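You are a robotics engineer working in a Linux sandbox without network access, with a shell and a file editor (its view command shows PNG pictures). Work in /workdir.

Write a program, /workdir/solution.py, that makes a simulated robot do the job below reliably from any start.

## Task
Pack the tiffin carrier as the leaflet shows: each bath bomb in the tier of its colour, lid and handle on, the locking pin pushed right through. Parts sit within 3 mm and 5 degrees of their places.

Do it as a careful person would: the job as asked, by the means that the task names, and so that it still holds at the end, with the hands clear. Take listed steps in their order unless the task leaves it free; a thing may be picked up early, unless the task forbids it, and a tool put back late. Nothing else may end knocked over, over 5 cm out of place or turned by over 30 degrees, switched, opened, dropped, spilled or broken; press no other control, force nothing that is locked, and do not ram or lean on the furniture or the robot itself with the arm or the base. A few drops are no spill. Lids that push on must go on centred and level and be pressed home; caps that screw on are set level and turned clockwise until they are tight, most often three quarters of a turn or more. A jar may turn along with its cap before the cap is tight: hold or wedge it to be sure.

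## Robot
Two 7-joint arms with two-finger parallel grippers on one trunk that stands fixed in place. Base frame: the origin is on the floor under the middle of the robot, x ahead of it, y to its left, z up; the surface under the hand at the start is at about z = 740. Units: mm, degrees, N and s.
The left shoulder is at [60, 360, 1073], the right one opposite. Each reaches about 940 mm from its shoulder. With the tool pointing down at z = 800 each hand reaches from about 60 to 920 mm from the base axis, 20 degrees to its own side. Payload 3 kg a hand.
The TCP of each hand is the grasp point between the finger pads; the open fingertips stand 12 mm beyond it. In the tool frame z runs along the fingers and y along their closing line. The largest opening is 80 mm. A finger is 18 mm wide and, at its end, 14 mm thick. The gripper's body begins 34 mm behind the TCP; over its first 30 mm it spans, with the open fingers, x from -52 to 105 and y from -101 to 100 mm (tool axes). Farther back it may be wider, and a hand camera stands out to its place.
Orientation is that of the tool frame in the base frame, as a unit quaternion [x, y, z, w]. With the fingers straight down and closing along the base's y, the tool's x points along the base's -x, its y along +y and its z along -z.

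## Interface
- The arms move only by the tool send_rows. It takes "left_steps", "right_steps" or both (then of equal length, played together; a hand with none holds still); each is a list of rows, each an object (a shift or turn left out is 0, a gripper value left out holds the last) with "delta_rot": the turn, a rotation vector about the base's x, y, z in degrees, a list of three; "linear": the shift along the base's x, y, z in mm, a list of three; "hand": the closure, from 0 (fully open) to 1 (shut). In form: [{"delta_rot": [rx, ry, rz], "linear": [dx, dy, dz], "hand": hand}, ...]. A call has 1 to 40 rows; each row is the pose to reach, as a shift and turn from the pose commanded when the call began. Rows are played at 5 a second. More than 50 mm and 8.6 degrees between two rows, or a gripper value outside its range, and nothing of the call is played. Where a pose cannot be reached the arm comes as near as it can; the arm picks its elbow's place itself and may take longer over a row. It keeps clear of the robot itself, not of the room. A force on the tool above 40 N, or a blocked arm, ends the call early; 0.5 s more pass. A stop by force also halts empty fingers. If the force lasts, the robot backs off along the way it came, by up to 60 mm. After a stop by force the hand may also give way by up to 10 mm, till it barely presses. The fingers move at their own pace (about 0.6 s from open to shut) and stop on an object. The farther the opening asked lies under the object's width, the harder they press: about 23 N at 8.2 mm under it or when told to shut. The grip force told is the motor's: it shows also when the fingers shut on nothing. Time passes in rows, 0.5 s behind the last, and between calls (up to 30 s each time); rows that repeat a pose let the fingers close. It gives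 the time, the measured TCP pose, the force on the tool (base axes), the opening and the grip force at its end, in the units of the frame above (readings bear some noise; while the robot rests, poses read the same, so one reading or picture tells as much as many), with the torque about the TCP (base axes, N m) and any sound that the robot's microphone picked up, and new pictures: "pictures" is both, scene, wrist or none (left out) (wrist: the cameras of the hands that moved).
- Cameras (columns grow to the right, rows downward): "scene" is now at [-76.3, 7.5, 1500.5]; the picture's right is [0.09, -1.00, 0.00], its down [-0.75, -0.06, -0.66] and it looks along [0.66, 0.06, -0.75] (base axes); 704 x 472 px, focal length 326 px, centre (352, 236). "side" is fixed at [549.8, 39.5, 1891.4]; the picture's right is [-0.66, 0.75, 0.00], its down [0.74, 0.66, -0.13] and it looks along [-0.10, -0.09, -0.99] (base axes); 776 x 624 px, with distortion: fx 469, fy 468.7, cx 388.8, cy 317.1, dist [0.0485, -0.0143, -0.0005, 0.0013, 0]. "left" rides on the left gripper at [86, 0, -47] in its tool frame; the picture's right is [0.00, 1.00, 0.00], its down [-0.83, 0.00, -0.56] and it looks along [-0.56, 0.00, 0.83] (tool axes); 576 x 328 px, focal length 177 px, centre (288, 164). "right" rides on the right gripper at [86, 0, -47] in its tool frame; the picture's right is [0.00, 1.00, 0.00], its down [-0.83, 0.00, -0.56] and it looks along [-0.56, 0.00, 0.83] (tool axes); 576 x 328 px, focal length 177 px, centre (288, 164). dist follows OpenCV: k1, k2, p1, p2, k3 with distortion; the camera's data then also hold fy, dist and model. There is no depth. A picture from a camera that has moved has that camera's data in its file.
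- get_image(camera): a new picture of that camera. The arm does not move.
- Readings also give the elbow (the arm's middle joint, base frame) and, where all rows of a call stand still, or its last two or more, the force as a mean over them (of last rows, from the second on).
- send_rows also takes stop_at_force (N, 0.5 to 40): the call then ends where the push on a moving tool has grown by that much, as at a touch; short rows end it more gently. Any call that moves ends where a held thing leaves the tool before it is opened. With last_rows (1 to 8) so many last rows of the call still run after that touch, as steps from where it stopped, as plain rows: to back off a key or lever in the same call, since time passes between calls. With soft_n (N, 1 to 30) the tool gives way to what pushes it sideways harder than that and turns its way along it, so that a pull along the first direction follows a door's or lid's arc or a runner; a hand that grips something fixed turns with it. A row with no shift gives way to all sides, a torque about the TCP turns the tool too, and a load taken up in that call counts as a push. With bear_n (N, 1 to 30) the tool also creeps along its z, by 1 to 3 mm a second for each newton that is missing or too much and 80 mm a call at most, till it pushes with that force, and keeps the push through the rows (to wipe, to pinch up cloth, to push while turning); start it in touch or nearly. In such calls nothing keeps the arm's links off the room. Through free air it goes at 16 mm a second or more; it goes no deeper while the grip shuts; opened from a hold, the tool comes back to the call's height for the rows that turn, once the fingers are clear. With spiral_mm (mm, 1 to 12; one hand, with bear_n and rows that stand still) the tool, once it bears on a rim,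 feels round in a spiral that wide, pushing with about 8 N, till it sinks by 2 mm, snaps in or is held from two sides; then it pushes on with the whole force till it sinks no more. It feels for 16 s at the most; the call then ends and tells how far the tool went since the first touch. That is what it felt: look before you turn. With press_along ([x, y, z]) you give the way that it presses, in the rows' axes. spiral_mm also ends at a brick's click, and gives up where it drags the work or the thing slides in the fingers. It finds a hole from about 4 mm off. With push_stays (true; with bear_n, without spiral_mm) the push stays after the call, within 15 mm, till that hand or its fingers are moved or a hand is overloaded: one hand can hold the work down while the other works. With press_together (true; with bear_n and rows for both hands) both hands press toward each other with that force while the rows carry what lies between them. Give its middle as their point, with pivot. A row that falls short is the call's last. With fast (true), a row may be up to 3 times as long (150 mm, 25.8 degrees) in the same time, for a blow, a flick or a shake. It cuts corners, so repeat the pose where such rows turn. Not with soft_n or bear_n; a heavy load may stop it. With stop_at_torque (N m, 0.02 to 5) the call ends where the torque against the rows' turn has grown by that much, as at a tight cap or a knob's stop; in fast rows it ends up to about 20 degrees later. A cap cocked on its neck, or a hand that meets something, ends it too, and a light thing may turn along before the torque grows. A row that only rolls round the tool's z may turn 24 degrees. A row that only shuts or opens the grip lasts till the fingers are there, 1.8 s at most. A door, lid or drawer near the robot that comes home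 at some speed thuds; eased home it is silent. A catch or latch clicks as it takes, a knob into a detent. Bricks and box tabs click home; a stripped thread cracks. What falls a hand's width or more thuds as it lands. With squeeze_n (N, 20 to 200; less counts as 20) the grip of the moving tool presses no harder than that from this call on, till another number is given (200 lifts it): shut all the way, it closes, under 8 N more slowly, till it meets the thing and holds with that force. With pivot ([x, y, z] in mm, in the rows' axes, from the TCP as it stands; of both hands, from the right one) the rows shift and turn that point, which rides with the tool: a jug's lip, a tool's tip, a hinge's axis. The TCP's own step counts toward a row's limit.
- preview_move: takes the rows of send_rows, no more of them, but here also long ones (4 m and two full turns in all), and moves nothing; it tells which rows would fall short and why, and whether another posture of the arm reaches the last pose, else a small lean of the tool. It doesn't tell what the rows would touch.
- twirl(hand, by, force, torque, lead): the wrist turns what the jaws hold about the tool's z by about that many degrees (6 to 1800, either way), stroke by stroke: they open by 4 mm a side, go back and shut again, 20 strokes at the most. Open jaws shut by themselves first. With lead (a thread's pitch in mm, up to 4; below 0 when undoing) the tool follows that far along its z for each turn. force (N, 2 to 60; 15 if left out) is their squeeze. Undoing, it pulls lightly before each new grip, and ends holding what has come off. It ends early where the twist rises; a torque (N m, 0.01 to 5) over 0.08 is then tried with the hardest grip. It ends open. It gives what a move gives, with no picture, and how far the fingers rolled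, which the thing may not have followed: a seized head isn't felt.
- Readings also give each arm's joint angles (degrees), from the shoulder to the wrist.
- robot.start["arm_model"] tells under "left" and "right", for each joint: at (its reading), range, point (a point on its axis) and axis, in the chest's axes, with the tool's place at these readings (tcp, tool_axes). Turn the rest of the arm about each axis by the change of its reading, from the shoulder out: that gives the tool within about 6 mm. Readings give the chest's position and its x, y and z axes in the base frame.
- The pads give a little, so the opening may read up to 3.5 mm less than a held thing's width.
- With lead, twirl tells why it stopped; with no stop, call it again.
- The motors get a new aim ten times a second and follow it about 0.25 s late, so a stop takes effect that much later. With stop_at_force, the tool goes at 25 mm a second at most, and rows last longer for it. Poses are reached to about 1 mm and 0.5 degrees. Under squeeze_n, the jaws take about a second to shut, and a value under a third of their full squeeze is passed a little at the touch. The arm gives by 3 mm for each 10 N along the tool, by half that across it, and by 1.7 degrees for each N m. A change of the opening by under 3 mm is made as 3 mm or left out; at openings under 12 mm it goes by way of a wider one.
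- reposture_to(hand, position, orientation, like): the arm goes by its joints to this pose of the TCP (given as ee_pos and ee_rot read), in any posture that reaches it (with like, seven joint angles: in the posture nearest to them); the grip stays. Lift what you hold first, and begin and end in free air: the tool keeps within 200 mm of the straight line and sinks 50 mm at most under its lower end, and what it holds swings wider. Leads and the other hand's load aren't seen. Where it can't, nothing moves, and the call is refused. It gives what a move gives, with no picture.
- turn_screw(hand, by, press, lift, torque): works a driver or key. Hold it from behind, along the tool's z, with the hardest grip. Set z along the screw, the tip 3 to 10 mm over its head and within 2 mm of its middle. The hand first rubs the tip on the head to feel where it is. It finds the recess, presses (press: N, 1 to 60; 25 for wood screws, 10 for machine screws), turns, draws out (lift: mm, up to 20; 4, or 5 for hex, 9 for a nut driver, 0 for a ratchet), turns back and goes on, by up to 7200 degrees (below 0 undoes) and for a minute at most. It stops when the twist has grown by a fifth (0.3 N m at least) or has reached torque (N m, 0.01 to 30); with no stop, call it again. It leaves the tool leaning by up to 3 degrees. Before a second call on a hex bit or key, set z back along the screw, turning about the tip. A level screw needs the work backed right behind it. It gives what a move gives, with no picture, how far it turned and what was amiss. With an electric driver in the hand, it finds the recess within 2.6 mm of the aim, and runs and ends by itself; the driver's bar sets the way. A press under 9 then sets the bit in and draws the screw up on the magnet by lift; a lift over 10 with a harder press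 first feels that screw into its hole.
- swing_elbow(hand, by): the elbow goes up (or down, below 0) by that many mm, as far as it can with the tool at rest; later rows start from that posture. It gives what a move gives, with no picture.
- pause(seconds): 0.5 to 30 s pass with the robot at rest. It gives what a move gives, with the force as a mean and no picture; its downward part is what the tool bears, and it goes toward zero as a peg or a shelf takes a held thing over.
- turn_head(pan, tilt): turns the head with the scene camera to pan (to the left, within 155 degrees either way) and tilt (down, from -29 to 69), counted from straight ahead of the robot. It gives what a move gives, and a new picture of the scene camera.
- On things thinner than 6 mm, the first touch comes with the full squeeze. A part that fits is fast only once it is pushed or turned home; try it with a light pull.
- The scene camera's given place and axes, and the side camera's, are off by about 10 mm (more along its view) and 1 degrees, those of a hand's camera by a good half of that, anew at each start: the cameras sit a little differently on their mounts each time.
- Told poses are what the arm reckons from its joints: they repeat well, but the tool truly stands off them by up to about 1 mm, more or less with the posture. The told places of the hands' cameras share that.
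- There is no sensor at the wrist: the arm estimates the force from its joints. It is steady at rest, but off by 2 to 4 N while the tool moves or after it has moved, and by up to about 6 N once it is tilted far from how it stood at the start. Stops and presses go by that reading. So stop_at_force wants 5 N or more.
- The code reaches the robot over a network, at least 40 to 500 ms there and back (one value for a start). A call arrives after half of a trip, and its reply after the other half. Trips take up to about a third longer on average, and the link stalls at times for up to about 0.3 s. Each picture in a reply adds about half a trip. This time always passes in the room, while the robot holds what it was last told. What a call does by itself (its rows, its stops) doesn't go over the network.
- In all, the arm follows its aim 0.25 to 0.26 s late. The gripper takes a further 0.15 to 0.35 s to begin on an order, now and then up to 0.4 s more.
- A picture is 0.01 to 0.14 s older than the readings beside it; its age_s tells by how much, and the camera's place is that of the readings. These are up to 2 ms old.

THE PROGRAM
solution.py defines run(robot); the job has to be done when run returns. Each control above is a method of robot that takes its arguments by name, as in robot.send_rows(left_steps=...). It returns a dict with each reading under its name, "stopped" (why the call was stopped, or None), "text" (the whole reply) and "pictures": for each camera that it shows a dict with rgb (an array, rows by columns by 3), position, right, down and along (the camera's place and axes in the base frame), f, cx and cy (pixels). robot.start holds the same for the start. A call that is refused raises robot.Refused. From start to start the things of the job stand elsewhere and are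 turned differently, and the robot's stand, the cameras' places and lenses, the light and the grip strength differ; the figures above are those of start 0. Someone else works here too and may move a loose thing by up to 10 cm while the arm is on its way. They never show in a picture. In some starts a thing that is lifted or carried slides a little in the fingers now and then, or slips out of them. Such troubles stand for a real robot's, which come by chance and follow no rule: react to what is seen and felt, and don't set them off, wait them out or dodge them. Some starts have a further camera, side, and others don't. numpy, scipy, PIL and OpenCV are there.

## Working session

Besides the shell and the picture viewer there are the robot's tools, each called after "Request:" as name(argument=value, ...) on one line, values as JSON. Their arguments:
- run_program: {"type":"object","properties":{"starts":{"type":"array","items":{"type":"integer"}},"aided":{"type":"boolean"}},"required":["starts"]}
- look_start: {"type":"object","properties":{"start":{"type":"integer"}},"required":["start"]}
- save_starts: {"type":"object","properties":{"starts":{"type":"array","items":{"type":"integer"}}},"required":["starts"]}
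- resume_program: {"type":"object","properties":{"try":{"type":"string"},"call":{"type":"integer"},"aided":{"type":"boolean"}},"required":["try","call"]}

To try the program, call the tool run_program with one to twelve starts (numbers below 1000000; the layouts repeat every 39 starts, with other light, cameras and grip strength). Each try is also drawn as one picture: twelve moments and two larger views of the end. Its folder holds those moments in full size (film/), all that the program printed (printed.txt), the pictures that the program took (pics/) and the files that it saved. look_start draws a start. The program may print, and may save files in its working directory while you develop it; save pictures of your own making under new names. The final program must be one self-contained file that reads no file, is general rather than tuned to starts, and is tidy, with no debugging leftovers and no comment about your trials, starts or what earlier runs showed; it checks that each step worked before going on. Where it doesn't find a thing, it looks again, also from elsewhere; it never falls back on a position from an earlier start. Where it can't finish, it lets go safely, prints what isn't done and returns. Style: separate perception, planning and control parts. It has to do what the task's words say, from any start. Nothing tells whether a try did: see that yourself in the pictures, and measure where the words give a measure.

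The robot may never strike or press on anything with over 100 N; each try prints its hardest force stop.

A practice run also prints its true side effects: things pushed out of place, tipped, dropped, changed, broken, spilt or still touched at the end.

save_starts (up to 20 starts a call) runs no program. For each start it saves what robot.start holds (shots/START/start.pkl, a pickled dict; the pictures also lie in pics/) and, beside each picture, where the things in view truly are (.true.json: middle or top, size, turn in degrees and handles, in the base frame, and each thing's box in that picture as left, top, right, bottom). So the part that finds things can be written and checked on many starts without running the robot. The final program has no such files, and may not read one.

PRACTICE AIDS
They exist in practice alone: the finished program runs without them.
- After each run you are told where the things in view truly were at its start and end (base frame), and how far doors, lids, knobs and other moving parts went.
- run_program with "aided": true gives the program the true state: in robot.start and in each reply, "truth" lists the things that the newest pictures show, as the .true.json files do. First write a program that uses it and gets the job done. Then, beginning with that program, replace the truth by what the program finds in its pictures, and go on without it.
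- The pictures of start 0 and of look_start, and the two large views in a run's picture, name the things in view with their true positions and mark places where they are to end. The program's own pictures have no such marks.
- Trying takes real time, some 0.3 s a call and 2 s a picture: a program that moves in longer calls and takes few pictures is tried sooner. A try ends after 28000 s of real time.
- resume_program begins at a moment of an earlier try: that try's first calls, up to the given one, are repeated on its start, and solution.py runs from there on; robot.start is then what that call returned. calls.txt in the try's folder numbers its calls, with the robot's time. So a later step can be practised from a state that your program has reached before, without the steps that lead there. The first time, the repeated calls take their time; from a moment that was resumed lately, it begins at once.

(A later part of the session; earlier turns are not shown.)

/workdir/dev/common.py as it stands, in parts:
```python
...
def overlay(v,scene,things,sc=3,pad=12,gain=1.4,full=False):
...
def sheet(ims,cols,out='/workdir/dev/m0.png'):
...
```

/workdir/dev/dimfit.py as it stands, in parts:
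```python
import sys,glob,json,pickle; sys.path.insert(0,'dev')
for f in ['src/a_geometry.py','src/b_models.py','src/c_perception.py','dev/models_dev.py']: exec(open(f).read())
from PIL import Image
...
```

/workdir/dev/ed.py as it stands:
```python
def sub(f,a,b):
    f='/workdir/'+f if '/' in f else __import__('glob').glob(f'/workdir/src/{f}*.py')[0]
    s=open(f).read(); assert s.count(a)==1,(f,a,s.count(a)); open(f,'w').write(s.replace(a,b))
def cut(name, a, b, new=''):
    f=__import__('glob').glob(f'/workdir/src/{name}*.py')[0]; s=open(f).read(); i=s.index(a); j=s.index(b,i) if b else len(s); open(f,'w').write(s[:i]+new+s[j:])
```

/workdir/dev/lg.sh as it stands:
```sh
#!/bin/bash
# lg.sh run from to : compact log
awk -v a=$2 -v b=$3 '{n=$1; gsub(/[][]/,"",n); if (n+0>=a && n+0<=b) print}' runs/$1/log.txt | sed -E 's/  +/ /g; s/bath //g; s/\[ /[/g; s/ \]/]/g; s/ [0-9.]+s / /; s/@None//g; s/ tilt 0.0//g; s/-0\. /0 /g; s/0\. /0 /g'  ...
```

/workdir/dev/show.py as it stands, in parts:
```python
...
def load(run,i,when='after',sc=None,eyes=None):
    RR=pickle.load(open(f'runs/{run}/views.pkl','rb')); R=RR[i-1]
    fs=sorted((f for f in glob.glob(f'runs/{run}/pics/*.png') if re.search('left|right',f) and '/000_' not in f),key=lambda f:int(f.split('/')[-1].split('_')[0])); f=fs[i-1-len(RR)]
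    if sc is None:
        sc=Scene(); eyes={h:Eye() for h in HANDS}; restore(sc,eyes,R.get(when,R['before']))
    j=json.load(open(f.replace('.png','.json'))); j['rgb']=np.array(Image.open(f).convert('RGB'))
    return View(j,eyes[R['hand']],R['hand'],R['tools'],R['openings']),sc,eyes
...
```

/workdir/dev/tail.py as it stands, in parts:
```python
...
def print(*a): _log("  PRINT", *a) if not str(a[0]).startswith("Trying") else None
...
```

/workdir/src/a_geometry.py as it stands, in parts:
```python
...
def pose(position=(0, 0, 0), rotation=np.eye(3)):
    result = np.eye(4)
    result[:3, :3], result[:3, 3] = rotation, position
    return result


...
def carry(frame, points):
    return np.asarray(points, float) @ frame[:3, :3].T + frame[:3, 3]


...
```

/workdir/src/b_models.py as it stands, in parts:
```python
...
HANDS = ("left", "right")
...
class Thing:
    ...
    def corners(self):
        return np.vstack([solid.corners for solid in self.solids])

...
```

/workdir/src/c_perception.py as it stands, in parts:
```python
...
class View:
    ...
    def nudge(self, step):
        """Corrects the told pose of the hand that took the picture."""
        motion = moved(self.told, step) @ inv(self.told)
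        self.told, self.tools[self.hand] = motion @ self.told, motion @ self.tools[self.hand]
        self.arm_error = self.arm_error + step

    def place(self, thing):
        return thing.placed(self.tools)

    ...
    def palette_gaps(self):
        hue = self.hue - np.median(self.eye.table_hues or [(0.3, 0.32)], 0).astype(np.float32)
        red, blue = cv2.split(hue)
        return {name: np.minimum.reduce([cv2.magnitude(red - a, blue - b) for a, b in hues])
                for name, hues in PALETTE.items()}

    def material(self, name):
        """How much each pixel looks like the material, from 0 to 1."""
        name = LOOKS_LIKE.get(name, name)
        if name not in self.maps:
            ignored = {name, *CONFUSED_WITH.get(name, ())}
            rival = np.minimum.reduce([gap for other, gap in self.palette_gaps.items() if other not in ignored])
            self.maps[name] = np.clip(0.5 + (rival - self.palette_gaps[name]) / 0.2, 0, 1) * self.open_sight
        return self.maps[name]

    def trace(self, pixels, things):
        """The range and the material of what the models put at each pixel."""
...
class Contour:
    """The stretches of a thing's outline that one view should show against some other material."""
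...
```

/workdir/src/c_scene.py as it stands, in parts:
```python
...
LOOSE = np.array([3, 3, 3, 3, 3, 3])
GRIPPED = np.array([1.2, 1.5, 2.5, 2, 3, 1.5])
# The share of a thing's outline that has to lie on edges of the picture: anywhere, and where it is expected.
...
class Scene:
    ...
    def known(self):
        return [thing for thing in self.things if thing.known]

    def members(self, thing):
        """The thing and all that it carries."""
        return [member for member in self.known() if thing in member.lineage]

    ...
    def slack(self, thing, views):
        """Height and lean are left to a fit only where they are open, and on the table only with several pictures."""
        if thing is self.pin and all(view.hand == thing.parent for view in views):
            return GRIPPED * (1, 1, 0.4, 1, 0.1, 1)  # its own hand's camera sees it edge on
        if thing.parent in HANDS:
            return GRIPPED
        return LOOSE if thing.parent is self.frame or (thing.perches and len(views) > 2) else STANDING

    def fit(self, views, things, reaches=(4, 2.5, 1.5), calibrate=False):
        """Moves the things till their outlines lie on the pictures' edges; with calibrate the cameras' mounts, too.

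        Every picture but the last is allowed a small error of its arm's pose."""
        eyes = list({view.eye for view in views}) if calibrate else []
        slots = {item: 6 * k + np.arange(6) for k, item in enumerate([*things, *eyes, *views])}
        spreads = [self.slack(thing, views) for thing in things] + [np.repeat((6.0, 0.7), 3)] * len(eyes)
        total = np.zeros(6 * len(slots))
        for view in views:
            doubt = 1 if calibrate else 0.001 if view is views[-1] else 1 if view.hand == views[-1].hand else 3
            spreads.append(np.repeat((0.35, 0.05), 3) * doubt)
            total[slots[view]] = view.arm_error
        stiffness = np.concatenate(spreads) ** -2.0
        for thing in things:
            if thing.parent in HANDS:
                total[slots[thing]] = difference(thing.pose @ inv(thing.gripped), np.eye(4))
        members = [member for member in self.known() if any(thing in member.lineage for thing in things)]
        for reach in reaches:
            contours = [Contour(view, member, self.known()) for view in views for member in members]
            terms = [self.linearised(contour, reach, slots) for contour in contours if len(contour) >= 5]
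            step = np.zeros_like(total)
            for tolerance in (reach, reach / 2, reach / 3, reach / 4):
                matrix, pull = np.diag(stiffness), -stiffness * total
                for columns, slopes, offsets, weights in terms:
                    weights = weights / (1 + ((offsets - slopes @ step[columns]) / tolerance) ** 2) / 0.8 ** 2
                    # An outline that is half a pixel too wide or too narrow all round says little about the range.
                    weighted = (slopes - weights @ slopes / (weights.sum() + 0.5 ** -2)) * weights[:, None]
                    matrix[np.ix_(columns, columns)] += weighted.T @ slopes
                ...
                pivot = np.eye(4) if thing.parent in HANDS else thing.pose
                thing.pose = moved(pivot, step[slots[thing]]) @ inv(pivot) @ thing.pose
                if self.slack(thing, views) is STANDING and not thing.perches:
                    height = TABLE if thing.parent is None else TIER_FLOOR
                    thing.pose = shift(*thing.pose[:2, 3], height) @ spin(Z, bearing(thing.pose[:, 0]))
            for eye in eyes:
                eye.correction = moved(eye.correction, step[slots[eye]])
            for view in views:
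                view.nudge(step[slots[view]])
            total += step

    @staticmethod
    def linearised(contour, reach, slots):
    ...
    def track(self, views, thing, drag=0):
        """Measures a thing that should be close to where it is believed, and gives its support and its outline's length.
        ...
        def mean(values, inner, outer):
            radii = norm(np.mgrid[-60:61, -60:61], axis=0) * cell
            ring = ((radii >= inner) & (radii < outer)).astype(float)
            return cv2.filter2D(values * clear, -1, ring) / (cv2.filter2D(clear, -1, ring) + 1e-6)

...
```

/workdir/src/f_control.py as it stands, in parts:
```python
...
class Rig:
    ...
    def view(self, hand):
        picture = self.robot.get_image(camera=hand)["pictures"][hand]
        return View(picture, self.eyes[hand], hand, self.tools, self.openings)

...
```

View /workdir/dev/m0.png

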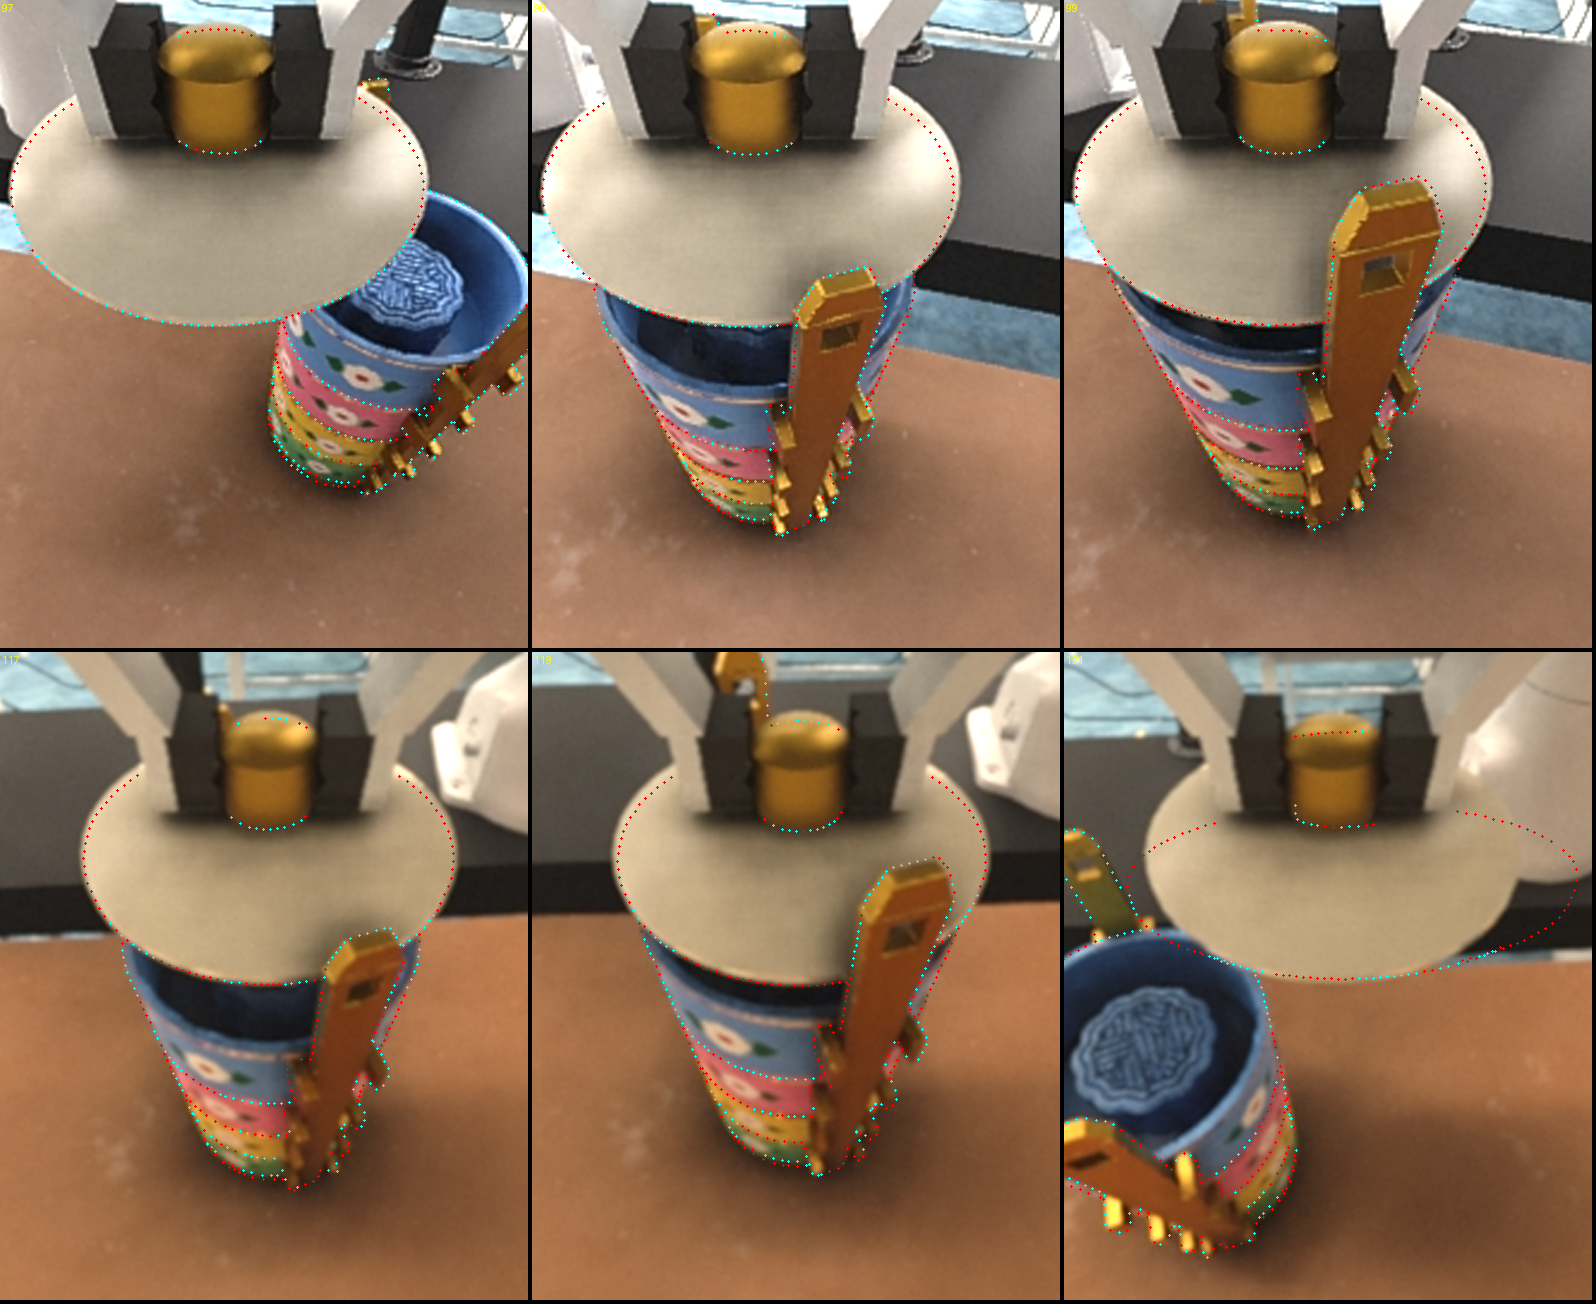

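```bash
cd /workdir && dev/lg.sh 037_start67 452 545 'slide True\|route\|cpu\| go \|elbow\|align\|FIND \|grip' 150; echo; dev/lg.sh 037_start57 466 510 'slide True\|route\|cpu\| go \|elbow\|pic' 190
```

```text
[453] pic [127, 128] handle [588.1 -59.3 743.5] yaw 142.6 tilt 5.1 sup 0.74/271 ERR [-1.2 -0.3 -1.2] -0.4 T5
[457] pic [129] handle@right slip [1. -0.1 -1.1 -0.2 0.2 0.1] sup 0.86/132 ERR [-0.5 -0.4 -1.3] -0.4 T5
[457] ADVANCE handle right []
[463] pic [130] frame [309.6 117.8 740.] yaw 146.2 sup 0.45/191 ERR [1.6 -1.2 -0.1] -0.8
[463] pic [130] handle@right slip [0.9 -0.2 -1. 0.7 0.2 0.1] sup 0.75/101 ERR [0 -0.3 -1.3] 0.1 T1
[465] pic [131] frame [309.6 118.1 740.] yaw 146.3 sup 0.48/188 ERR [1.6 -0.9 -0.1] -0.7
[465] pic [131] handle@right slip [0.9 -0.1 -1.1 0.8 0.1 -0.1] sup 0.75/107 ERR [0.3 0.6 -1.] 0.1
[467] pic [132] frame [309.2 117.9 740.] yaw 146.4 sup 0.49/188 ERR [1.2 -1.1 -0.1] -0.6
[467] pic [132] handle@right slip [0.6 0 -0.8 0.8 -0.1 0.] sup 0.73/103 ERR [-0.2 0.3 -1.8] 0.0
[467] left [0.5 -0.4 0 0.1 -0.1 0.4]
[469] pic [133] frame [309.1 117.9 740.] yaw 146.2 sup 0.47/195 ERR [1.1 -1.1 -0.1] -0.8
[469] pic [133] handle@right slip [0.7 -0.1 -1.1 0.8 -0.1 0.] sup 0.74/103 ERR [-0.9 0.4 -2.] -0.5
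[469] left [0.1 0.5 0.2 0.1 -0.1 -0.4]
[470] STOPPED send_rows stopped in row 4 (right hand): the force on the tool changed by as much as was asked; the 
[470] slide False miss [-0.8 -0.5 -6.8 0.1 0 -0.1] F [0.4 1.3 0.4]
[471] pic [134] handle@right slip [0.8 -0.2 -1.2 -0.8 -0.6 0.3] sup 0.73/99 ERR [-0.3 -0.1 -1.6] -0.8 T2
[471] at [0 0.7 186.9] ERR [1.3 -1.3 -0.1] -1.1
[471] TROUBLE the handle is caught
[472] ADVANCE handle right []
[476] pic [135] frame [309.3 117.9 740.] yaw 146.0 sup 0.47/187 ERR [1.3 -1.1 -0.1] -1.0
[476] pic [135] handle@right slip [0.4 0 -1.3 -0.7 -0.4 0.1] sup 0.75/96 ERR [-0.1 0.2 -1.9] -0.0
[476] left [0.3 0.8 0.2 0.1 0.1 0.]
[478] pic [136] frame [309.4 117.8 740.] yaw 145.8 sup 0.47/198 ERR [1.4 -1.2 -0.1] -1.2
[478] pic [136] handle@right slip [0.9 -0.1 -1.2 -0.8 -0.2 0.2] sup 0.70/99 ERR [-0.6 0.3 -1.8] -0.1
[478] left [-0.1 0.7 0 0.3 0.1 -0.1]
[479] STOPPED send_rows stopped in row 4 (right hand): the force on the tool changed by as much as was asked; the 
[479] slide False miss [-0.3 0 -6.9 0.1 -0.1 -0.] F [0.7 1. 0.8]
[480] pic [137] handle@right slip [0.5 0.1 -1. -1.6 -0.7 0.3] sup 0.77/101 ERR [-0.9 0.5 -2.2] -0.2 T1
[480] at [0.1 1. 186.3] ERR [1.2 -1.2 -0.1] -1.1
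[480] TROUBLE the handle is caught
[481] ADVANCE handle right []
[485] pic [138] frame [309.6 117.7 740.] yaw 147.0 sup 0.51/192 ERR [1.6 -1.3 -0.1] 0.0
[485] pic [138] handle@right slip [0.9 0.1 -0.7 -1.6 -0.6 0.2] sup 0.83/107 ERR [-0.1 -0.2 -2.9] -0.1
[487] pic [139] frame [309.5 118. 740.] yaw 146.9 sup 0.46/193 ERR [1.5 -1. -0.1] -0.1
[487] pic [139] handle@right slip [0.7 0.2 -0.6 -1.6 -0.9 0.1] sup 0.81/102 ERR [0 0.2 -3.] -0.1
[487] left [-0.4 -0.3 0.2 -0.2 -0.1 -0.]
[489] pic [140] frame [309.4 118. 740.] yaw 146.5 sup 0.43/202 ERR [1.4 -1. -0.1] -0.5
[489] pic [140] handle@right slip [0.6 -0.1 -1.1 -1.5 -0.9 0.3] sup 0.77/93 ERR [0 0.1 -2.5] -0.2
[489] left [-0.6 -0.1 -0.2 -0.2 -0.1 -0.3]
[490] STOPPED send_rows stopped in row 4 (right hand): the force on the tool changed by as much as was asked; the 
[490] slide False miss [-1. 0 -6.1 -0.2 -0.1 -0.1] F [0.1 2.9 -0.4]
[491] pic [141] handle@right slip [0.8 -0.1 -1.3 -2.3 -1.2 0.5] sup 0.71/89 ERR [-0.6 0.1 -2.] -0.4 T1
[491] at [-0.4 -0.3 186.5] ERR [1.4 -1.1 -0.1] -1.1
[491] TROUBLE the handle is caught
[492] ADVANCE handle right []
[496] pic [142] frame [309.3 118. 740.] yaw 146.9 sup 0.48/193 ERR [1.3 -1. -0.1] -0.1
[496] pic [142] handle@right slip [0.4 0.1 -1. -2.1 -0.9 0.5] sup 0.77/107 ERR [-0.1 0.9 -1.8] -0.4 T1
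[498] pic [143] frame [309.3 118.2 740.] yaw 146.6 sup 0.48/194 ERR [1.3 -0.8 -0.1] -0.4
[498] pic [143] handle@right slip [0.6 -0.2 -1.2 -2.2 -1.2 0.6] sup 0.78/99 ERR [0 0.4 -2.1] -1.0
[500] pic [144] frame [309.6 118. 740.] yaw 146.0 sup 0.49/194 ERR [1.6 -1. -0.1] -1.0
[500] pic [144] handle@right slip [0.5 -0.3 -1.8 -2.2 -1.1 0.5] sup 0.79/97 ERR [-0.1 0.1 -2.6] -0.4
[502] pic [145] frame [309.4 117.9 740.] yaw 147.0 sup 0.49/190 ERR [1.4 -1.1 -0.1] -0.0
[502] pic [145] handle@right slip [0.3 0.1 -1.1 -2. -0.8 0.4] sup 0.79/105 ERR [-0.3 -0.2 -1.8] -0.7 T1
[502] left [-0.5 0.1 0.1 0.1 0.4 0.7]
[504] pic [146] frame [309.3 117.9 740.] yaw 145.9 sup 0.46/201 ERR [1.3 -1.1 -0.1] -1.1
[504] pic [146] handle@right slip [0.6 0 -1.3 -2.2 -0.9 0.5] sup 0.79/92 ERR [-0.3 0.1 -2.] -0.3
[506] pic [147] frame [309.4 117.9 740.] yaw 147.3 sup 0.47/203 ERR [1.4 -1.1 -0.1] 0.3
[506] pic [147] handle@right slip [0.6 -0.1 -1.5 -2.1 -0.7 0.4] sup 0.79/102 ERR [0 0.1 -1.7] -0.7 T1
[508] pic [148] frame [309.6 118. 740.] yaw 146.0 sup 0.47/195 ERR [1.6 -1. -0.1] -1.0
[508] pic [148] handle@right slip [0.6 -0.4 -1.5 -2.2 -1. 0.4] sup 0.76/96 ERR [0.3 0.7 -1.8] -0.8
[510] pic [149] frame [309.8 118. 740.] yaw 145.9 sup 0.42/201 ERR [1.8 -1. -0.1] -1.1
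[510] pic [149] handle@right slip [0.8 -0.3 -1.2 -2.1 -1. 0.4] sup 0.78/96 ERR [0.3 0.8 -2.4] -0.8
[510] left [0.6 0.2 -0.4 0 -0.2 -0.3]
[511] STOPPED send_rows stopped in row 4 (right hand): the force on the tool changed by as much as was asked; the 
[511] slide False miss [0.1 -0.3 -6.5 0.1 -0.3 -0.3] F [0.9 2.8 0.6]
[512] pic [150] handle@right slip [0.7 -0.5 -1.6 -2.9 -1.5 0.9] sup 0.77/96 ERR [0.1 1.1 -2.1] -1.3 T1
[512] at [0.7 0.6 186.3] ERR [1.3 -1. -0.1] -0.7
[512] TROUBLE the handle is caught
[513] ADVANCE handle right []
[517] pic [151] handle@right slip [0.5 0 -1.4 -2.6 -0.8 0.6] sup 0.88/124 ERR [-0.1 -0.1 -2.4] -0.7 T1
[517] left [-0.4 0 -0.1 -0.3 0.7 -0.3]
[519] pic [152] handle@right slip [0.7 -0.5 -1.5 -2.6 -1.4 1.] sup 0.78/125 ERR [0.1 0.2 -2.6] -1.1 T1
[522] pic [153] handle [361.1 -60.2 740.] yaw -179.7 sup 0.78/124 ERR [0.1 -0.2 -0.5] -0.7
[522] ADVANCE handle None []
[525] pic [154] handle [360.6 -60.3 740.] yaw -179.4 sup 0.79/126 ERR [-0.4 -0.3 -0.5] -0.4
[527] pic [154, 155] handle [361.1 -60.4 740.] yaw -179.4 sup 0.82/267 ERR [0.1 -0.4 -0.5] -0.4
[531] pic [156] handle@right slip [0.2 0 0.9 -0.2 0.1 -0.1] sup 0.90/125 ERR [0.2 -0.5 -0.1] -0.4
[531] ADVANCE handle right []
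[536] pic [157] frame [309.4 117.7 740.] yaw 146.0 sup 0.44/187 ERR [1.4 -1.3 -0.1] -1.0
[536] pic [157] handle@right slip [0.1 0.1 1.1 -0.6 0.6 -0.2] sup 0.77/103 ERR [-0.2 -0.3 -0.9] 0.5
[538] pic [158] frame [309.5 118.1 740.] yaw 146.0 sup 0.48/193 ERR [1.5 -0.9 -0.1] -1.0
[538] pic [158] handle@right slip [0.4 0.1 0.3 -0.8 0.2 -0.2] sup 0.80/100 ERR [0 0.1 -0.4] 0.0 T1
[540] pic [159] frame [309.2 117.9 740.] yaw 147.1 sup 0.46/190 ERR [1.2 -1.1 -0.1] 0.1
[540] pic [159] handle@right slip [0.3 0 0.8 -0.8 0.6 -0.1] sup 0.79/109 ERR [0.3 -0.5 -1.2] -0.3
[542] pic [160] frame [309.6 117.9 740.] yaw 146.2 sup 0.47/192 ERR [1.6 -1.1 -0.1] -0.8
[542] pic [160] handle@right slip [0.7 -0.1 0.4 -1. -0.2 0.2] sup 0.77/104 ERR [0.8 -0.4 -0.7] -0.5 T1
[544] pic [161] frame [309.3 117.9 740.] yaw 146.4 sup 0.48/193 ERR [1.3 -1.1 -0.1] -0.6
[544] pic [161] handle@right slip [0 0 1.1 -0.9 0.5 0.] sup 0.80/99 ERR [0.3 -0.5 -0.6] -0.3
[544] left [-0.5 -0.4 0.8 0.3 0.8 -0.4]

[467] at [-191.1 0.6 176.8] ERR [0.2 1.9 -0.1] 0.5 locking pin@left slip [-0.1 0 -0.5 -0.2 -2.7 0.1] ERR [1.1 0.6 -2.1] -1.1 T15
[470] at [-189.4 -0.3 175.6] ERR [0.2 2.1 -0.1] 0.4 locking pin@left slip [0.4 0.2 -0.5 -0.2 -3.8 0.] ERR [2. 1.4 -3.1] -0.6 T15
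[473] at [-190.3 -0.7 176.6] ERR [0 1.5 -0.1] 0.4 locking pin@left slip [0.4 -0.1 -0.9 -0.3 -4.9 0.1] ERR [1.5 1.1 -4.2] -0.9 T15
[476] at [-190.7 1.3 176.2] ERR [0.1 1.9 -0.1] 0.6 locking pin@left slip [1. -0.1 -1.1 -0.3 -4.8 0.1] ERR [1.9 1.9 -3.7] -1.4 T16
[476] left [1.2 0.5 0 -0.2 0.1 -0.]
[479] at [-175.1 1.6 176.5] ERR [0.2 1.7 -0.1] 0.8 locking pin@left slip [1. -0.1 -0.9 -0.4 -5.3 0.1] ERR [1.8 1.3 -3.9] -1.6 T16
[481] TRUEMOVE frame [297. 216. 834. -84. 0.] -> [296. 223. 837. -85. 3.] tool [463.4 115.2 1041.9]
[482] at [-171.1 0.4 177.] ERR [0 6.7 -3.1] 1.3 T3 locking pin@left slip [0.6 0 -0.2 -0.2 -3.3 -0.] ERR [2.2 2.2 -4.7] -1.1 T16
[482] TROUBLE the locking pin is caught
[483] ADVANCE locking pin left []
[490] align [-190.3 0 176.2]
[491] TRUEMOVE frame [296. 223. 837. -85. 3.] -> [297. 218. 834. -85. 0.] tool [460.3 130.5 1041.2]
[492] at [-180.4 -1.8 175.8] ERR [-0.6 1.3 -0.1] 0.9 locking pin@left slip [0.1 0 -0.4 -0.2 -2. -0.1] ERR [1.8 1.6 -3.9] -0.4 T16
[495] at [-189.9 -0.9 176.4] ERR [-0.4 1.2 -0.1] 0.7 locking pin@left slip [-0.2 0.1 0 -0.2 -1. -0.1] ERR [0.9 0.9 -2.9] -0.6 T15
[498] at [-191. -0.3 176.3] ERR [-0.1 1.4 -0.1] 0.6 locking pin@left slip [0 0.2 -0.5 -0.3 -1.5 -0.1] ERR [1.3 1.1 -3.2] -0.8 T15
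[501] at [-190.1 1.1 175.9] ERR [-0.5 1.4 -0.1] 0.8 locking pin@left slip [-0.2 0 -0.3 -0.3 -1.8 -0.1] ERR [1.5 1.8 -3.4] -0.3 T15
[504] at [-190.2 -0.5 176.6] ERR [-0.3 1.5 -0.1] 0.7 locking pin@left slip [-0.2 0.3 -0.3 -0.3 -0.7 -0.1] ERR [0.8 0.9 -2.3] 0.0 T15
[507] at [-190.3 -0.5 176.3] ERR [-0.5 1.1 -0.1] 0.7 locking pin@left slip [-0.3 0.2 -0.4 -0.2 -0.1 -0.2] ERR [0.5 1.3 -2.1] 0.2 T14
[508] TROUBLE the locking pin isn't over its place
[509] ADVANCE locking pin left []
```

```bash
cd /workdir && for r in 57 50 54 62 43 52 67 73 75; do grep -m1 "pic \[[0-9]*, [0-9]*\] frame" runs/037_start$r/log.txt | sed -E "s/.*pic \[([0-9]*),.*/$r \1/"; done > /tmp/w.txt; cat /tmp/w.txt | tr '\n' ';'; cat > dev/t_w.py <<'E'
import sys; L=[l.split() for l in open('/tmp/w.txt')]
exec(open('/workdir/dev/show.py').read().split("if __name__")[0])
ims=[]
for r,i in L:
    v,sc,_=load(f'037_start{r}',int(i)); im=overlay(v,sc,[sc.pin],sc=1.0,full=False,gain=1.0); ImageDraw.Draw(im).text((2,2),r,fill=(255,255,0)); ims.append(im.crop((100,40,500,300)).resize((520,338)))
sheet(ims,3)
E
python dev/t_w.py; cat dev/common.py
```

```text
57 140;50 162;54 118;62 121;43 110;52 110;67 170;73 128;75 136;import sys,glob,json,pickle,time,os,re
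os.environ.setdefault('OMP_NUM_THREADS','1'); os.environ.setdefault('OPENBLAS_NUM_THREADS','1')
for f in sorted(glob.glob('/workdir/src/[a-f]_*.py')): exec(compile(open(f).read(),f,'exec'))
from PIL import Image, ImageDraw
cv2.setNumThreads(1)
np.set_printoptions(suppress=True,linewidth=200,precision=2)
MOUNT0=pose((85.8,0,-47.7),np.array([[0,1,0],[-0.8263,0,-0.5632],[-0.5632,0,0.8263]]).T)
def LV(f,eyes,opening=80):
    j=json.load(open(f.replace('.png','.json'))); j['rgb']=np.array(Image.open(f).convert('RGB')); h='left' if 'left' in f else 'right'
    v=View(j,eyes[h],h,{},{h:opening}); v.tools[h]=v.told@inv(MOUNT0); v.name=f; return v
def truth(s):
    T={}
    for f in glob.glob(f'/workdir/shots/{s%39}/pics/*.true.json'):
        for t in json.load(open(f))['things']: T[t['name'].replace('tiffin ','')]=t
    return T
def summary(thing,placed):
    c=carry(placed,(thing.corners.min(0)+thing.corners.max(0))/2); return c,bearing(placed[:,0]),angle_between(placed[:3,2],Z)
def overlay(v,scene,things,sc=3,pad=12,gain=1.4,full=False):
    cs=[Contour(v,t,scene.known()) for t in things if t.known]; cs=[c for c in cs if len(c)]
    im=cv2.resize(np.clip(v.rgb*gain,0,255).astype(np.uint8),None,fx=sc,fy=sc,interpolation=cv2.INTER_CUBIC); A=[]
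    for c in cs:
        px=v.project(carry(v.place(c.thing),c.local)); o,w=c.measure(2); A.append(px)
        for p,oo,ww in zip(px,o,w): cv2.circle(im,tuple(((p+.5)*sc-.5).round().astype(int)),1 if sc>1.6 else 0,(0,255,255) if ww>.25 and abs(oo)<1.3 else (255,0,0),-1)
    if A and not full:
        A=np.vstack(A); a=np.maximum((A.min(0)-pad)*sc,0).astype(int); b=((A.max(0)+pad)*sc).astype(int); im=im[a[1]:b[1],a[0]:b[0]]
    return Image.fromarray(im).rotate(180)
def sheet(ims,cols,out='/workdir/dev/m0.png'):
    rows=[ims[i:i+cols] for i in range(0,len(ims),cols)]
    W=Image.new('RGB',(max(sum(i.width+4 for i in r) for r in rows),sum(max(i.height for i in r)+4 for r in rows))); y=0
    for r in rows:
        x=0
        for i in r: W.paste(i,(x,y)); x+=i.width+4
        y+=max(i.height for i in r)+4
    W.save(out)
```

View /workdir/dev/m0.png

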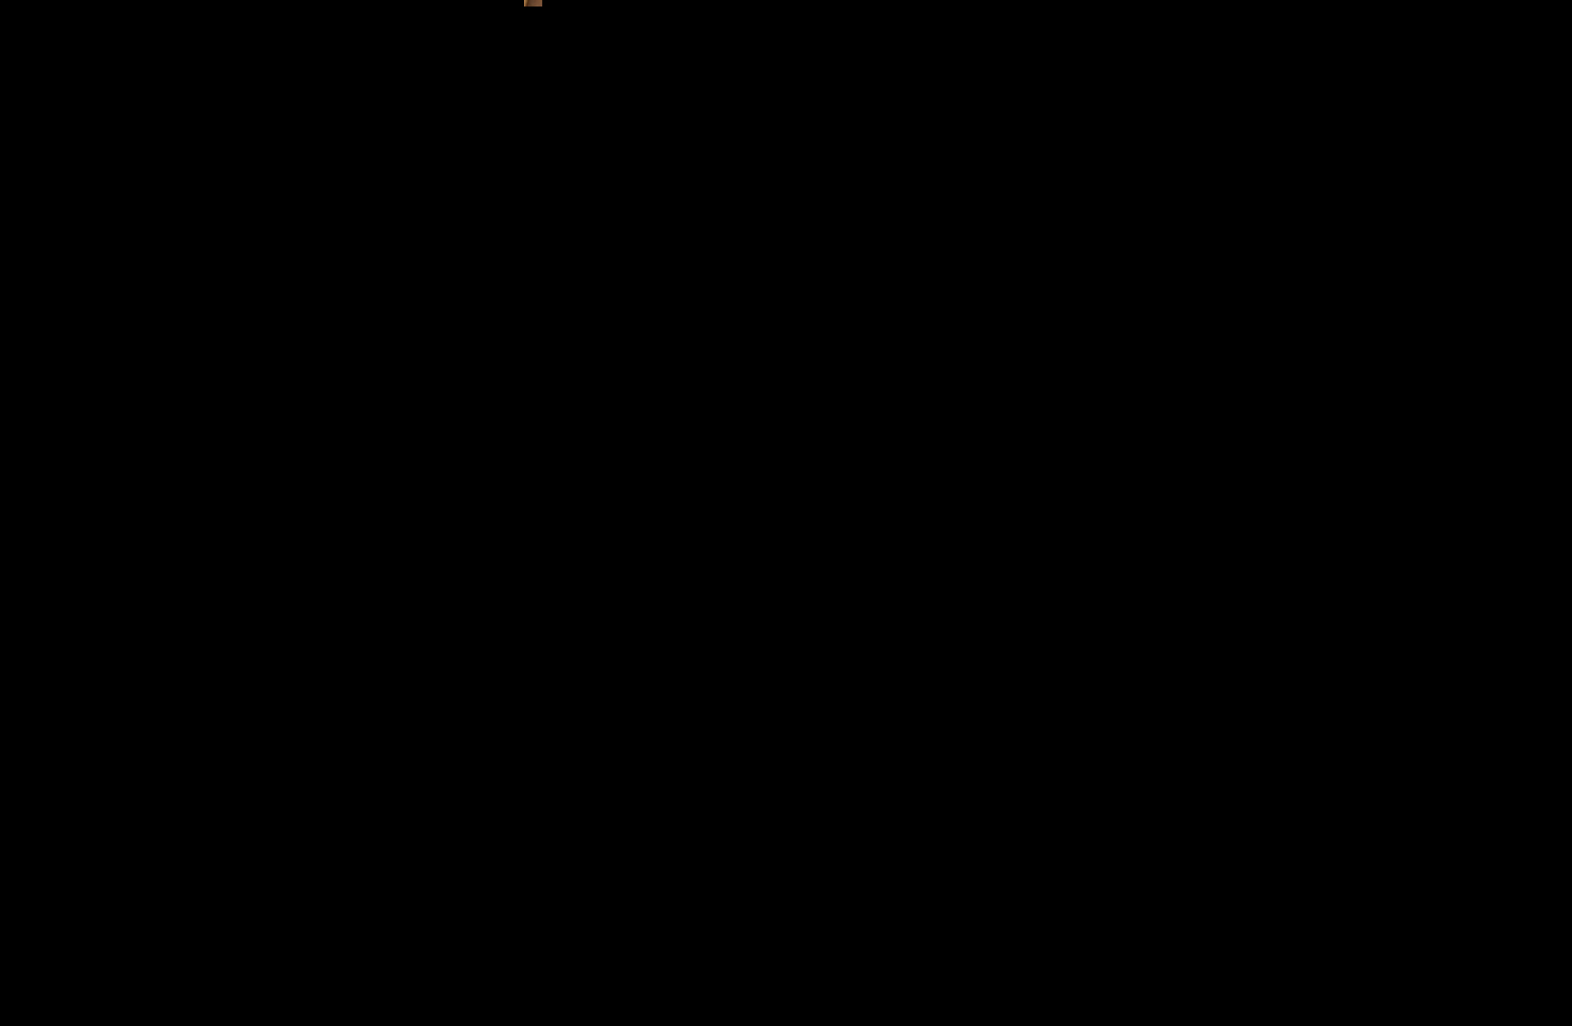

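```bash
cd /workdir && sed -i 's/sc=1.0,full=False,gain=1.0/sc=2.0,pad=35,full=False,gain=1.0/; s/ims.append(im.crop((100,40,500,300)).resize((520,338)))/ims.append(im)/' dev/t_w.py && python dev/t_w.py
```

```text
(no output)
```

View /workdir/dev/m0.png

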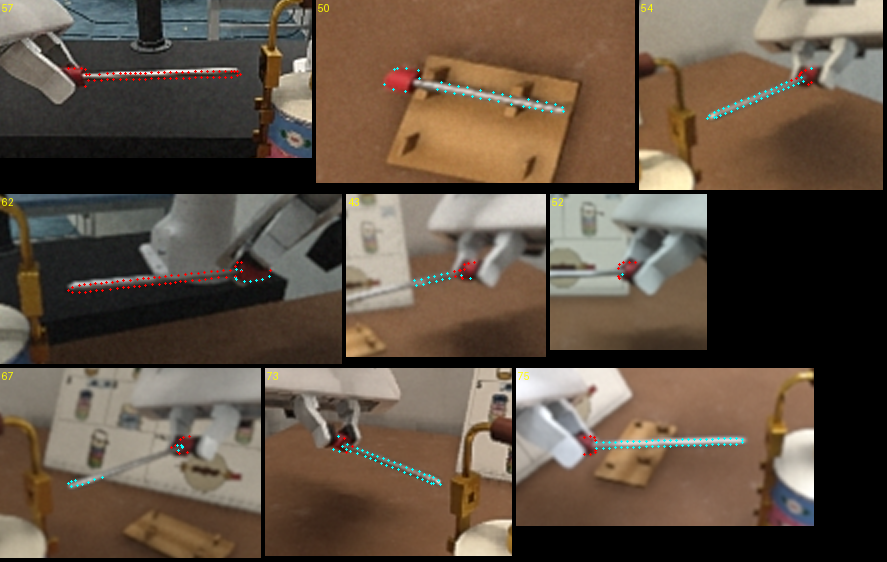

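```bash
cd /workdir && cat > dev/t_fit.py <<'E'
# t_fit.py runs : re-fit logged pictures of the lid / handle / pin deliveries; error against truth
exec(open('/workdir/dev/show.py').read().split("if __name__")[0])
def err(v,t,R):
    x=R['truth'].get(t.name)
    if not x: return np.full(3,np.nan)
    P=v.place(t); return carry(P,(t.corners.min(0)+t.corners.max(0))/2)-x['centre']
for run in sys.argv[2:]:
    RR=pickle.load(open(f'runs/{run}/views.pkl','rb')); out=[]
    for R in RR:
        held=[n for n,(p,_) in R['before']['things'].items() if p in HANDS]
        if not held or sys.argv[1] not in held[0] or R['before']['things'][held[0]][0]!=R['hand']: continue
        v,sc,eyes=load(run,R['index'],'before'); t=sc.held(); rel=(inv(sc.frame.pose)@v.place(t))[:3,3]
        if norm(rel[:2])>8 or len(out)>=5: continue
        sf=sc.track([v],sc.frame); st=sc.track([v],t); Rf=sc.frame.pose[:3,:3]
        out.append(np.r_[(err(v,sc.frame,R)@Rf)[:2],err(v,t,R)@Rf,sf[0],st[0]])
    if out: o=np.array(out); print(run,len(o),'frame',np.nanmean(o[:,:2],0),'part',np.nanmean(o[:,2:5],0),'rel',np.nanmean(o[:,2:4]-o[:,:2],0),'sd',np.nanstd(o[:,2:4]-o[:,:2],0),'sup',o[:,5:].mean(0),o[:,5:].min(0))
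E
R=$(ls -d runs/037_* | sed 's/runs\///' | grep -v "56\|60"); (python dev/t_fit.py handle $R > /tmp/h0.txt &  python dev/t_fit.py lid $R > /tmp/l0.txt; wait); cat /tmp/h0.txt /tmp/l0.txt
```

```text
037_start43 5 frame [-1.61 -0.11] part [-0.66 -0.52  0.52] rel [ 0.95 -0.4 ] sd [0.3  0.13] sup [0.58 0.83] [0.56 0.82]
037_start50 5 frame [-0.16  1.59] part [0.05 0.48 0.31] rel [ 0.2  -1.11] sd [0.29 0.33] sup [0.59 0.64] [0.56 0.61]
037_start52 5 frame [1.74 0.23] part [ 0.73 -0.03 -0.02] rel [-1.01 -0.26] sd [0.21 0.25] sup [0.58 0.83] [0.55 0.8 ]
037_start54 5 frame [-0.75  0.4 ] part [-0.08  0.04 -0.68] rel [ 0.67 -0.37] sd [0.48 0.27] sup [0.64 0.84] [0.6  0.74]
037_start57 5 frame [-1.06 -0.12] part [-1.22 -0.44  1.55] rel [-0.16 -0.33] sd [0.21 0.27] sup [0.66 0.89] [0.64 0.88]
037_start62 5 frame [0.44 0.75] part [0.21 0.29 0.22] rel [-0.23 -0.46] sd [0.31 0.34] sup [0.55 0.77] [0.54 0.74]
037_start67 5 frame [-1.75  0.19] part [ 0.2  -0.04 -1.41] rel [ 1.95 -0.23] sd [0.29 0.26] sup [0.46 0.75] [0.42 0.7 ]
037_start71 5 frame [-0.62 -0.83] part [-0.13 -0.86  0.13] rel [ 0.49 -0.03] sd [0.2 0.3] sup [0.4  0.72] [0.38 0.68]
037_start73 5 frame [0.27 0.9 ] part [0.94 0.97 0.9 ] rel [0.68 0.07] sd [0.27 0.64] sup [0.51 0.78] [0.48 0.76]
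037_start75 5 frame [-0.16  0.84] part [-0.58 -0.86  0.05] rel [-0.43 -1.7 ] sd [0.28 0.39] sup [0.6  0.85] [0.59 0.83]
037_start43 4 frame [-1.   -0.08] part [-0.33 -0.09 -0.71] rel [ 0.66 -0.01] sd [0.58 0.17] sup [0.58 0.75] [0.53 0.65]
037_start50 5 frame [ 0.44 -0.26] part [-0.07 -0.18 -1.61] rel [-0.51  0.08] sd [0.85 0.47] sup [0.53 0.46] [0.48 0.32]
037_start52 3 frame [1.28 0.08] part [ 0.65  0.08 -0.61] rel [-0.63 -0.  ] sd [0.38 0.16] sup [0.6  0.75] [0.51 0.68]
037_start54 5 frame [-0.56  0.54] part [ 0.51  0.1  -1.07] rel [ 1.07 -0.44] sd [0.32 0.3 ] sup [0.65 0.71] [0.63 0.6 ]
037_start57 4 frame [-0.4  -0.82] part [ 0.17 -0.66 -1.83] rel [0.57 0.16] sd [0.36 0.12] sup [0.69 0.57] [0.67 0.46]
037_start62 4 frame [0.12 0.68] part [ 0.04 -0.24 -0.35] rel [-0.08 -0.92] sd [0.23 0.12] sup [0.6  0.74] [0.59 0.67]
037_start67 3 frame [-0.81  0.48] part [ 0.39 -0.6  -1.94] rel [ 1.21 -1.08] sd [0.22 0.18] sup [0.51 0.46] [0.46 0.43]
037_start71 3 frame [-0.57 -0.29] part [ 0.42 -0.64 -1.81] rel [ 0.99 -0.35] sd [0.2  0.13] sup [0.69 0.66] [0.66 0.57]
037_start73 4 frame [-0.68  0.06] part [ 0.04 -0.09 -0.69] rel [ 0.73 -0.14] sd [0.56 0.08] sup [0.6 0.7] [0.54 0.64]
037_start75 5 frame [0.74 0.53] part [-0.49  0.45 -2.05] rel [-1.23 -0.08] sd [0.17 0.39] sup [0.49 0.36] [0.47 0.29]
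```

```bash
cd /workdir && cp -r src /tmp/src_037 && python - <<'E'
exec(open('dev/ed.py').read())
sub('c_perception','''            self.maps[name] = np.clip(0.5 + (rival - self.palette_gaps[name]) / 0.2, 0, 1) * self.open_sight
''','''            self.maps[name] = np.clip(0.5 + (rival - self.palette_gaps[name]) / 0.2, 0, 1) * self.open_sight
            if name == "white":  # black has the same hue
                self.maps[name] *= np.clip((self.rgb.mean(-1) - 25) / 85, 0, 1)
''')
sub('c_scene','''GRIPPED = np.array''','''PLAY = np.array([0.7, 0.7, 0.1, 0.1, 0.1, 1.5])  # of a part on its seat
GRIPPED = np.array''')
sub('c_scene','''        Every picture but the last is allowed a small error of its arm's pose."""
        eyes = list({view.eye for view in views}) if calibrate else []
        slots = {item: 6 * k + np.arange(6) for k, item in enumerate([*things, *eyes, *views])}
        spreads = [self.slack(thing, views) for thing in things] + [np.repeat((6.0, 0.7), 3)] * len(eyes)
''','''        Every picture but the last is allowed a small error of its arm's pose, and every part they carry its play."""
        eyes = list({view.eye for view in views}) if calibrate else []
        riders = [member for thing in things for member in self.members(thing) if member not in things]
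        slots = {item: 6 * k + np.arange(6) for k, item in enumerate([*things, *riders, *eyes, *views])}
        spreads = [self.slack(thing, views) for thing in things] + [PLAY] * len(riders) + [np.repeat((6.0, 0.7), 3)] * len(eyes)
''')
sub('c_scene','''        members = [member for member in self.known() if any(thing in member.lineage for thing in things)]
        for reach in reaches:
            contours = [Contour(view, member, self.known()) for view in views for member in members]
''','''        for reach in reaches:
            contours = [Contour(view, member, self.known()) for view in views for member in (*things, *riders)]
''')
sub('c_scene','''                view.nudge(step[slots[view]])
            total += step
''','''                view.nudge(step[slots[view]])
            for item in (*things, *eyes, *views):
                total[slots[item]] += step[slots[item]]
''')
E
R=$(ls -d runs/037_* | sed 's/runs\///' | grep -v "56\|60"); (python dev/t_fit.py handle $R > /tmp/h1.txt &  python dev/t_fit.py lid $R > /tmp/l1.txt; wait); cat /tmp/h1.txt /tmp/l1.txt
```

```text
037_start43 5 frame [-1.1  -0.21] part [-0.67 -0.52  0.52] rel [ 0.44 -0.31] sd [0.32 0.14] sup [0.61 0.83] [0.6  0.82]
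037_start50 5 frame [-0.27  1.52] part [0.05 0.49 0.3 ] rel [ 0.32 -1.04] sd [0.23 0.33] sup [0.64 0.64] [0.63 0.61]
037_start52 5 frame [1.42 0.05] part [ 0.73 -0.03 -0.02] rel [-0.7  -0.08] sd [0.23 0.28] sup [0.6  0.83] [0.59 0.8 ]
037_start54 5 frame [-0.4   0.44] part [-0.1   0.04 -0.69] rel [ 0.3 -0.4] sd [0.54 0.3 ] sup [0.66 0.84] [0.6  0.75]
037_start57 5 frame [-0.62 -0.39] part [-1.21 -0.47  1.55] rel [-0.59 -0.09] sd [0.27 0.19] sup [0.68 0.89] [0.67 0.88]
037_start62 5 frame [0.5 0.5] part [0.21 0.29 0.23] rel [-0.29 -0.22] sd [0.32 0.44] sup [0.6  0.77] [0.59 0.74]
037_start67 5 frame [-0.99 -0.13] part [ 0.17 -0.04 -1.4 ] rel [1.17 0.1 ] sd [0.27 0.24] sup [0.6  0.75] [0.57 0.72]
037_start71 5 frame [-0.7  -0.81] part [-0.14 -0.87  0.1 ] rel [ 0.56 -0.07] sd [0.25 0.44] sup [0.57 0.71] [0.55 0.69]
037_start73 5 frame [-0.04  0.64] part [0.97 1.   0.94] rel [1.01 0.35] sd [0.22 0.57] sup [0.61 0.79] [0.58 0.76]
037_start75 5 frame [-0.13  0.09] part [-0.57 -0.86  0.05] rel [-0.44 -0.95] sd [0.23 0.41] sup [0.63 0.85] [0.58 0.83]
037_start43 4 frame [-1.08  0.04] part [-0.27 -0.11 -0.74] rel [ 0.81 -0.16] sd [0.46 0.2 ] sup [0.57 0.86] [0.51 0.83]
037_start50 5 frame [ 0.48 -0.11] part [ 0.15 -0.26 -1.1 ] rel [-0.33 -0.15] sd [0.83 0.62] sup [0.53 0.74] [0.47 0.72]
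037_start52 3 frame [ 1.29 -0.01] part [ 0.75  0.07 -0.66] rel [-0.54  0.08] sd [0.52 0.18] sup [0.6  0.82] [0.51 0.8 ]
037_start54 5 frame [-0.63  0.72] part [ 0.47  0.08 -1.06] rel [ 1.1  -0.63] sd [0.28 0.29] sup [0.64 0.75] [0.61 0.72]
037_start57 4 frame [-0.51 -0.67] part [-0.09 -0.32 -1.32] rel [0.42 0.34] sd [0.58 0.29] sup [0.69 0.69] [0.67 0.57]
037_start62 4 frame [0.14 0.52] part [ 0.07 -0.28 -0.42] rel [-0.07 -0.8 ] sd [0.31 0.19] sup [0.63 0.83] [0.59 0.8 ]
037_start67 3 frame [-0.88  0.54] part [ 0.19 -0.35 -0.88] rel [ 1.07 -0.89] sd [0.34 0.25] sup [0.51 0.77] [0.47 0.75]
037_start71 3 frame [-0.73 -0.09] part [ 0.54 -0.63 -1.84] rel [ 1.27 -0.53] sd [0.02 0.11] sup [0.68 0.82] [0.68 0.79]
037_start73 4 frame [-0.57  0.05] part [ 0.11 -0.17 -0.71] rel [ 0.68 -0.22] sd [0.27 0.22] sup [0.6  0.83] [0.54 0.81]
037_start75 5 frame [1.08 0.31] part [ 0.07  0.41 -0.81] rel [-1.01  0.1 ] sd [0.28 0.34] sup [0.44 0.74] [0.42 0.7 ]
```

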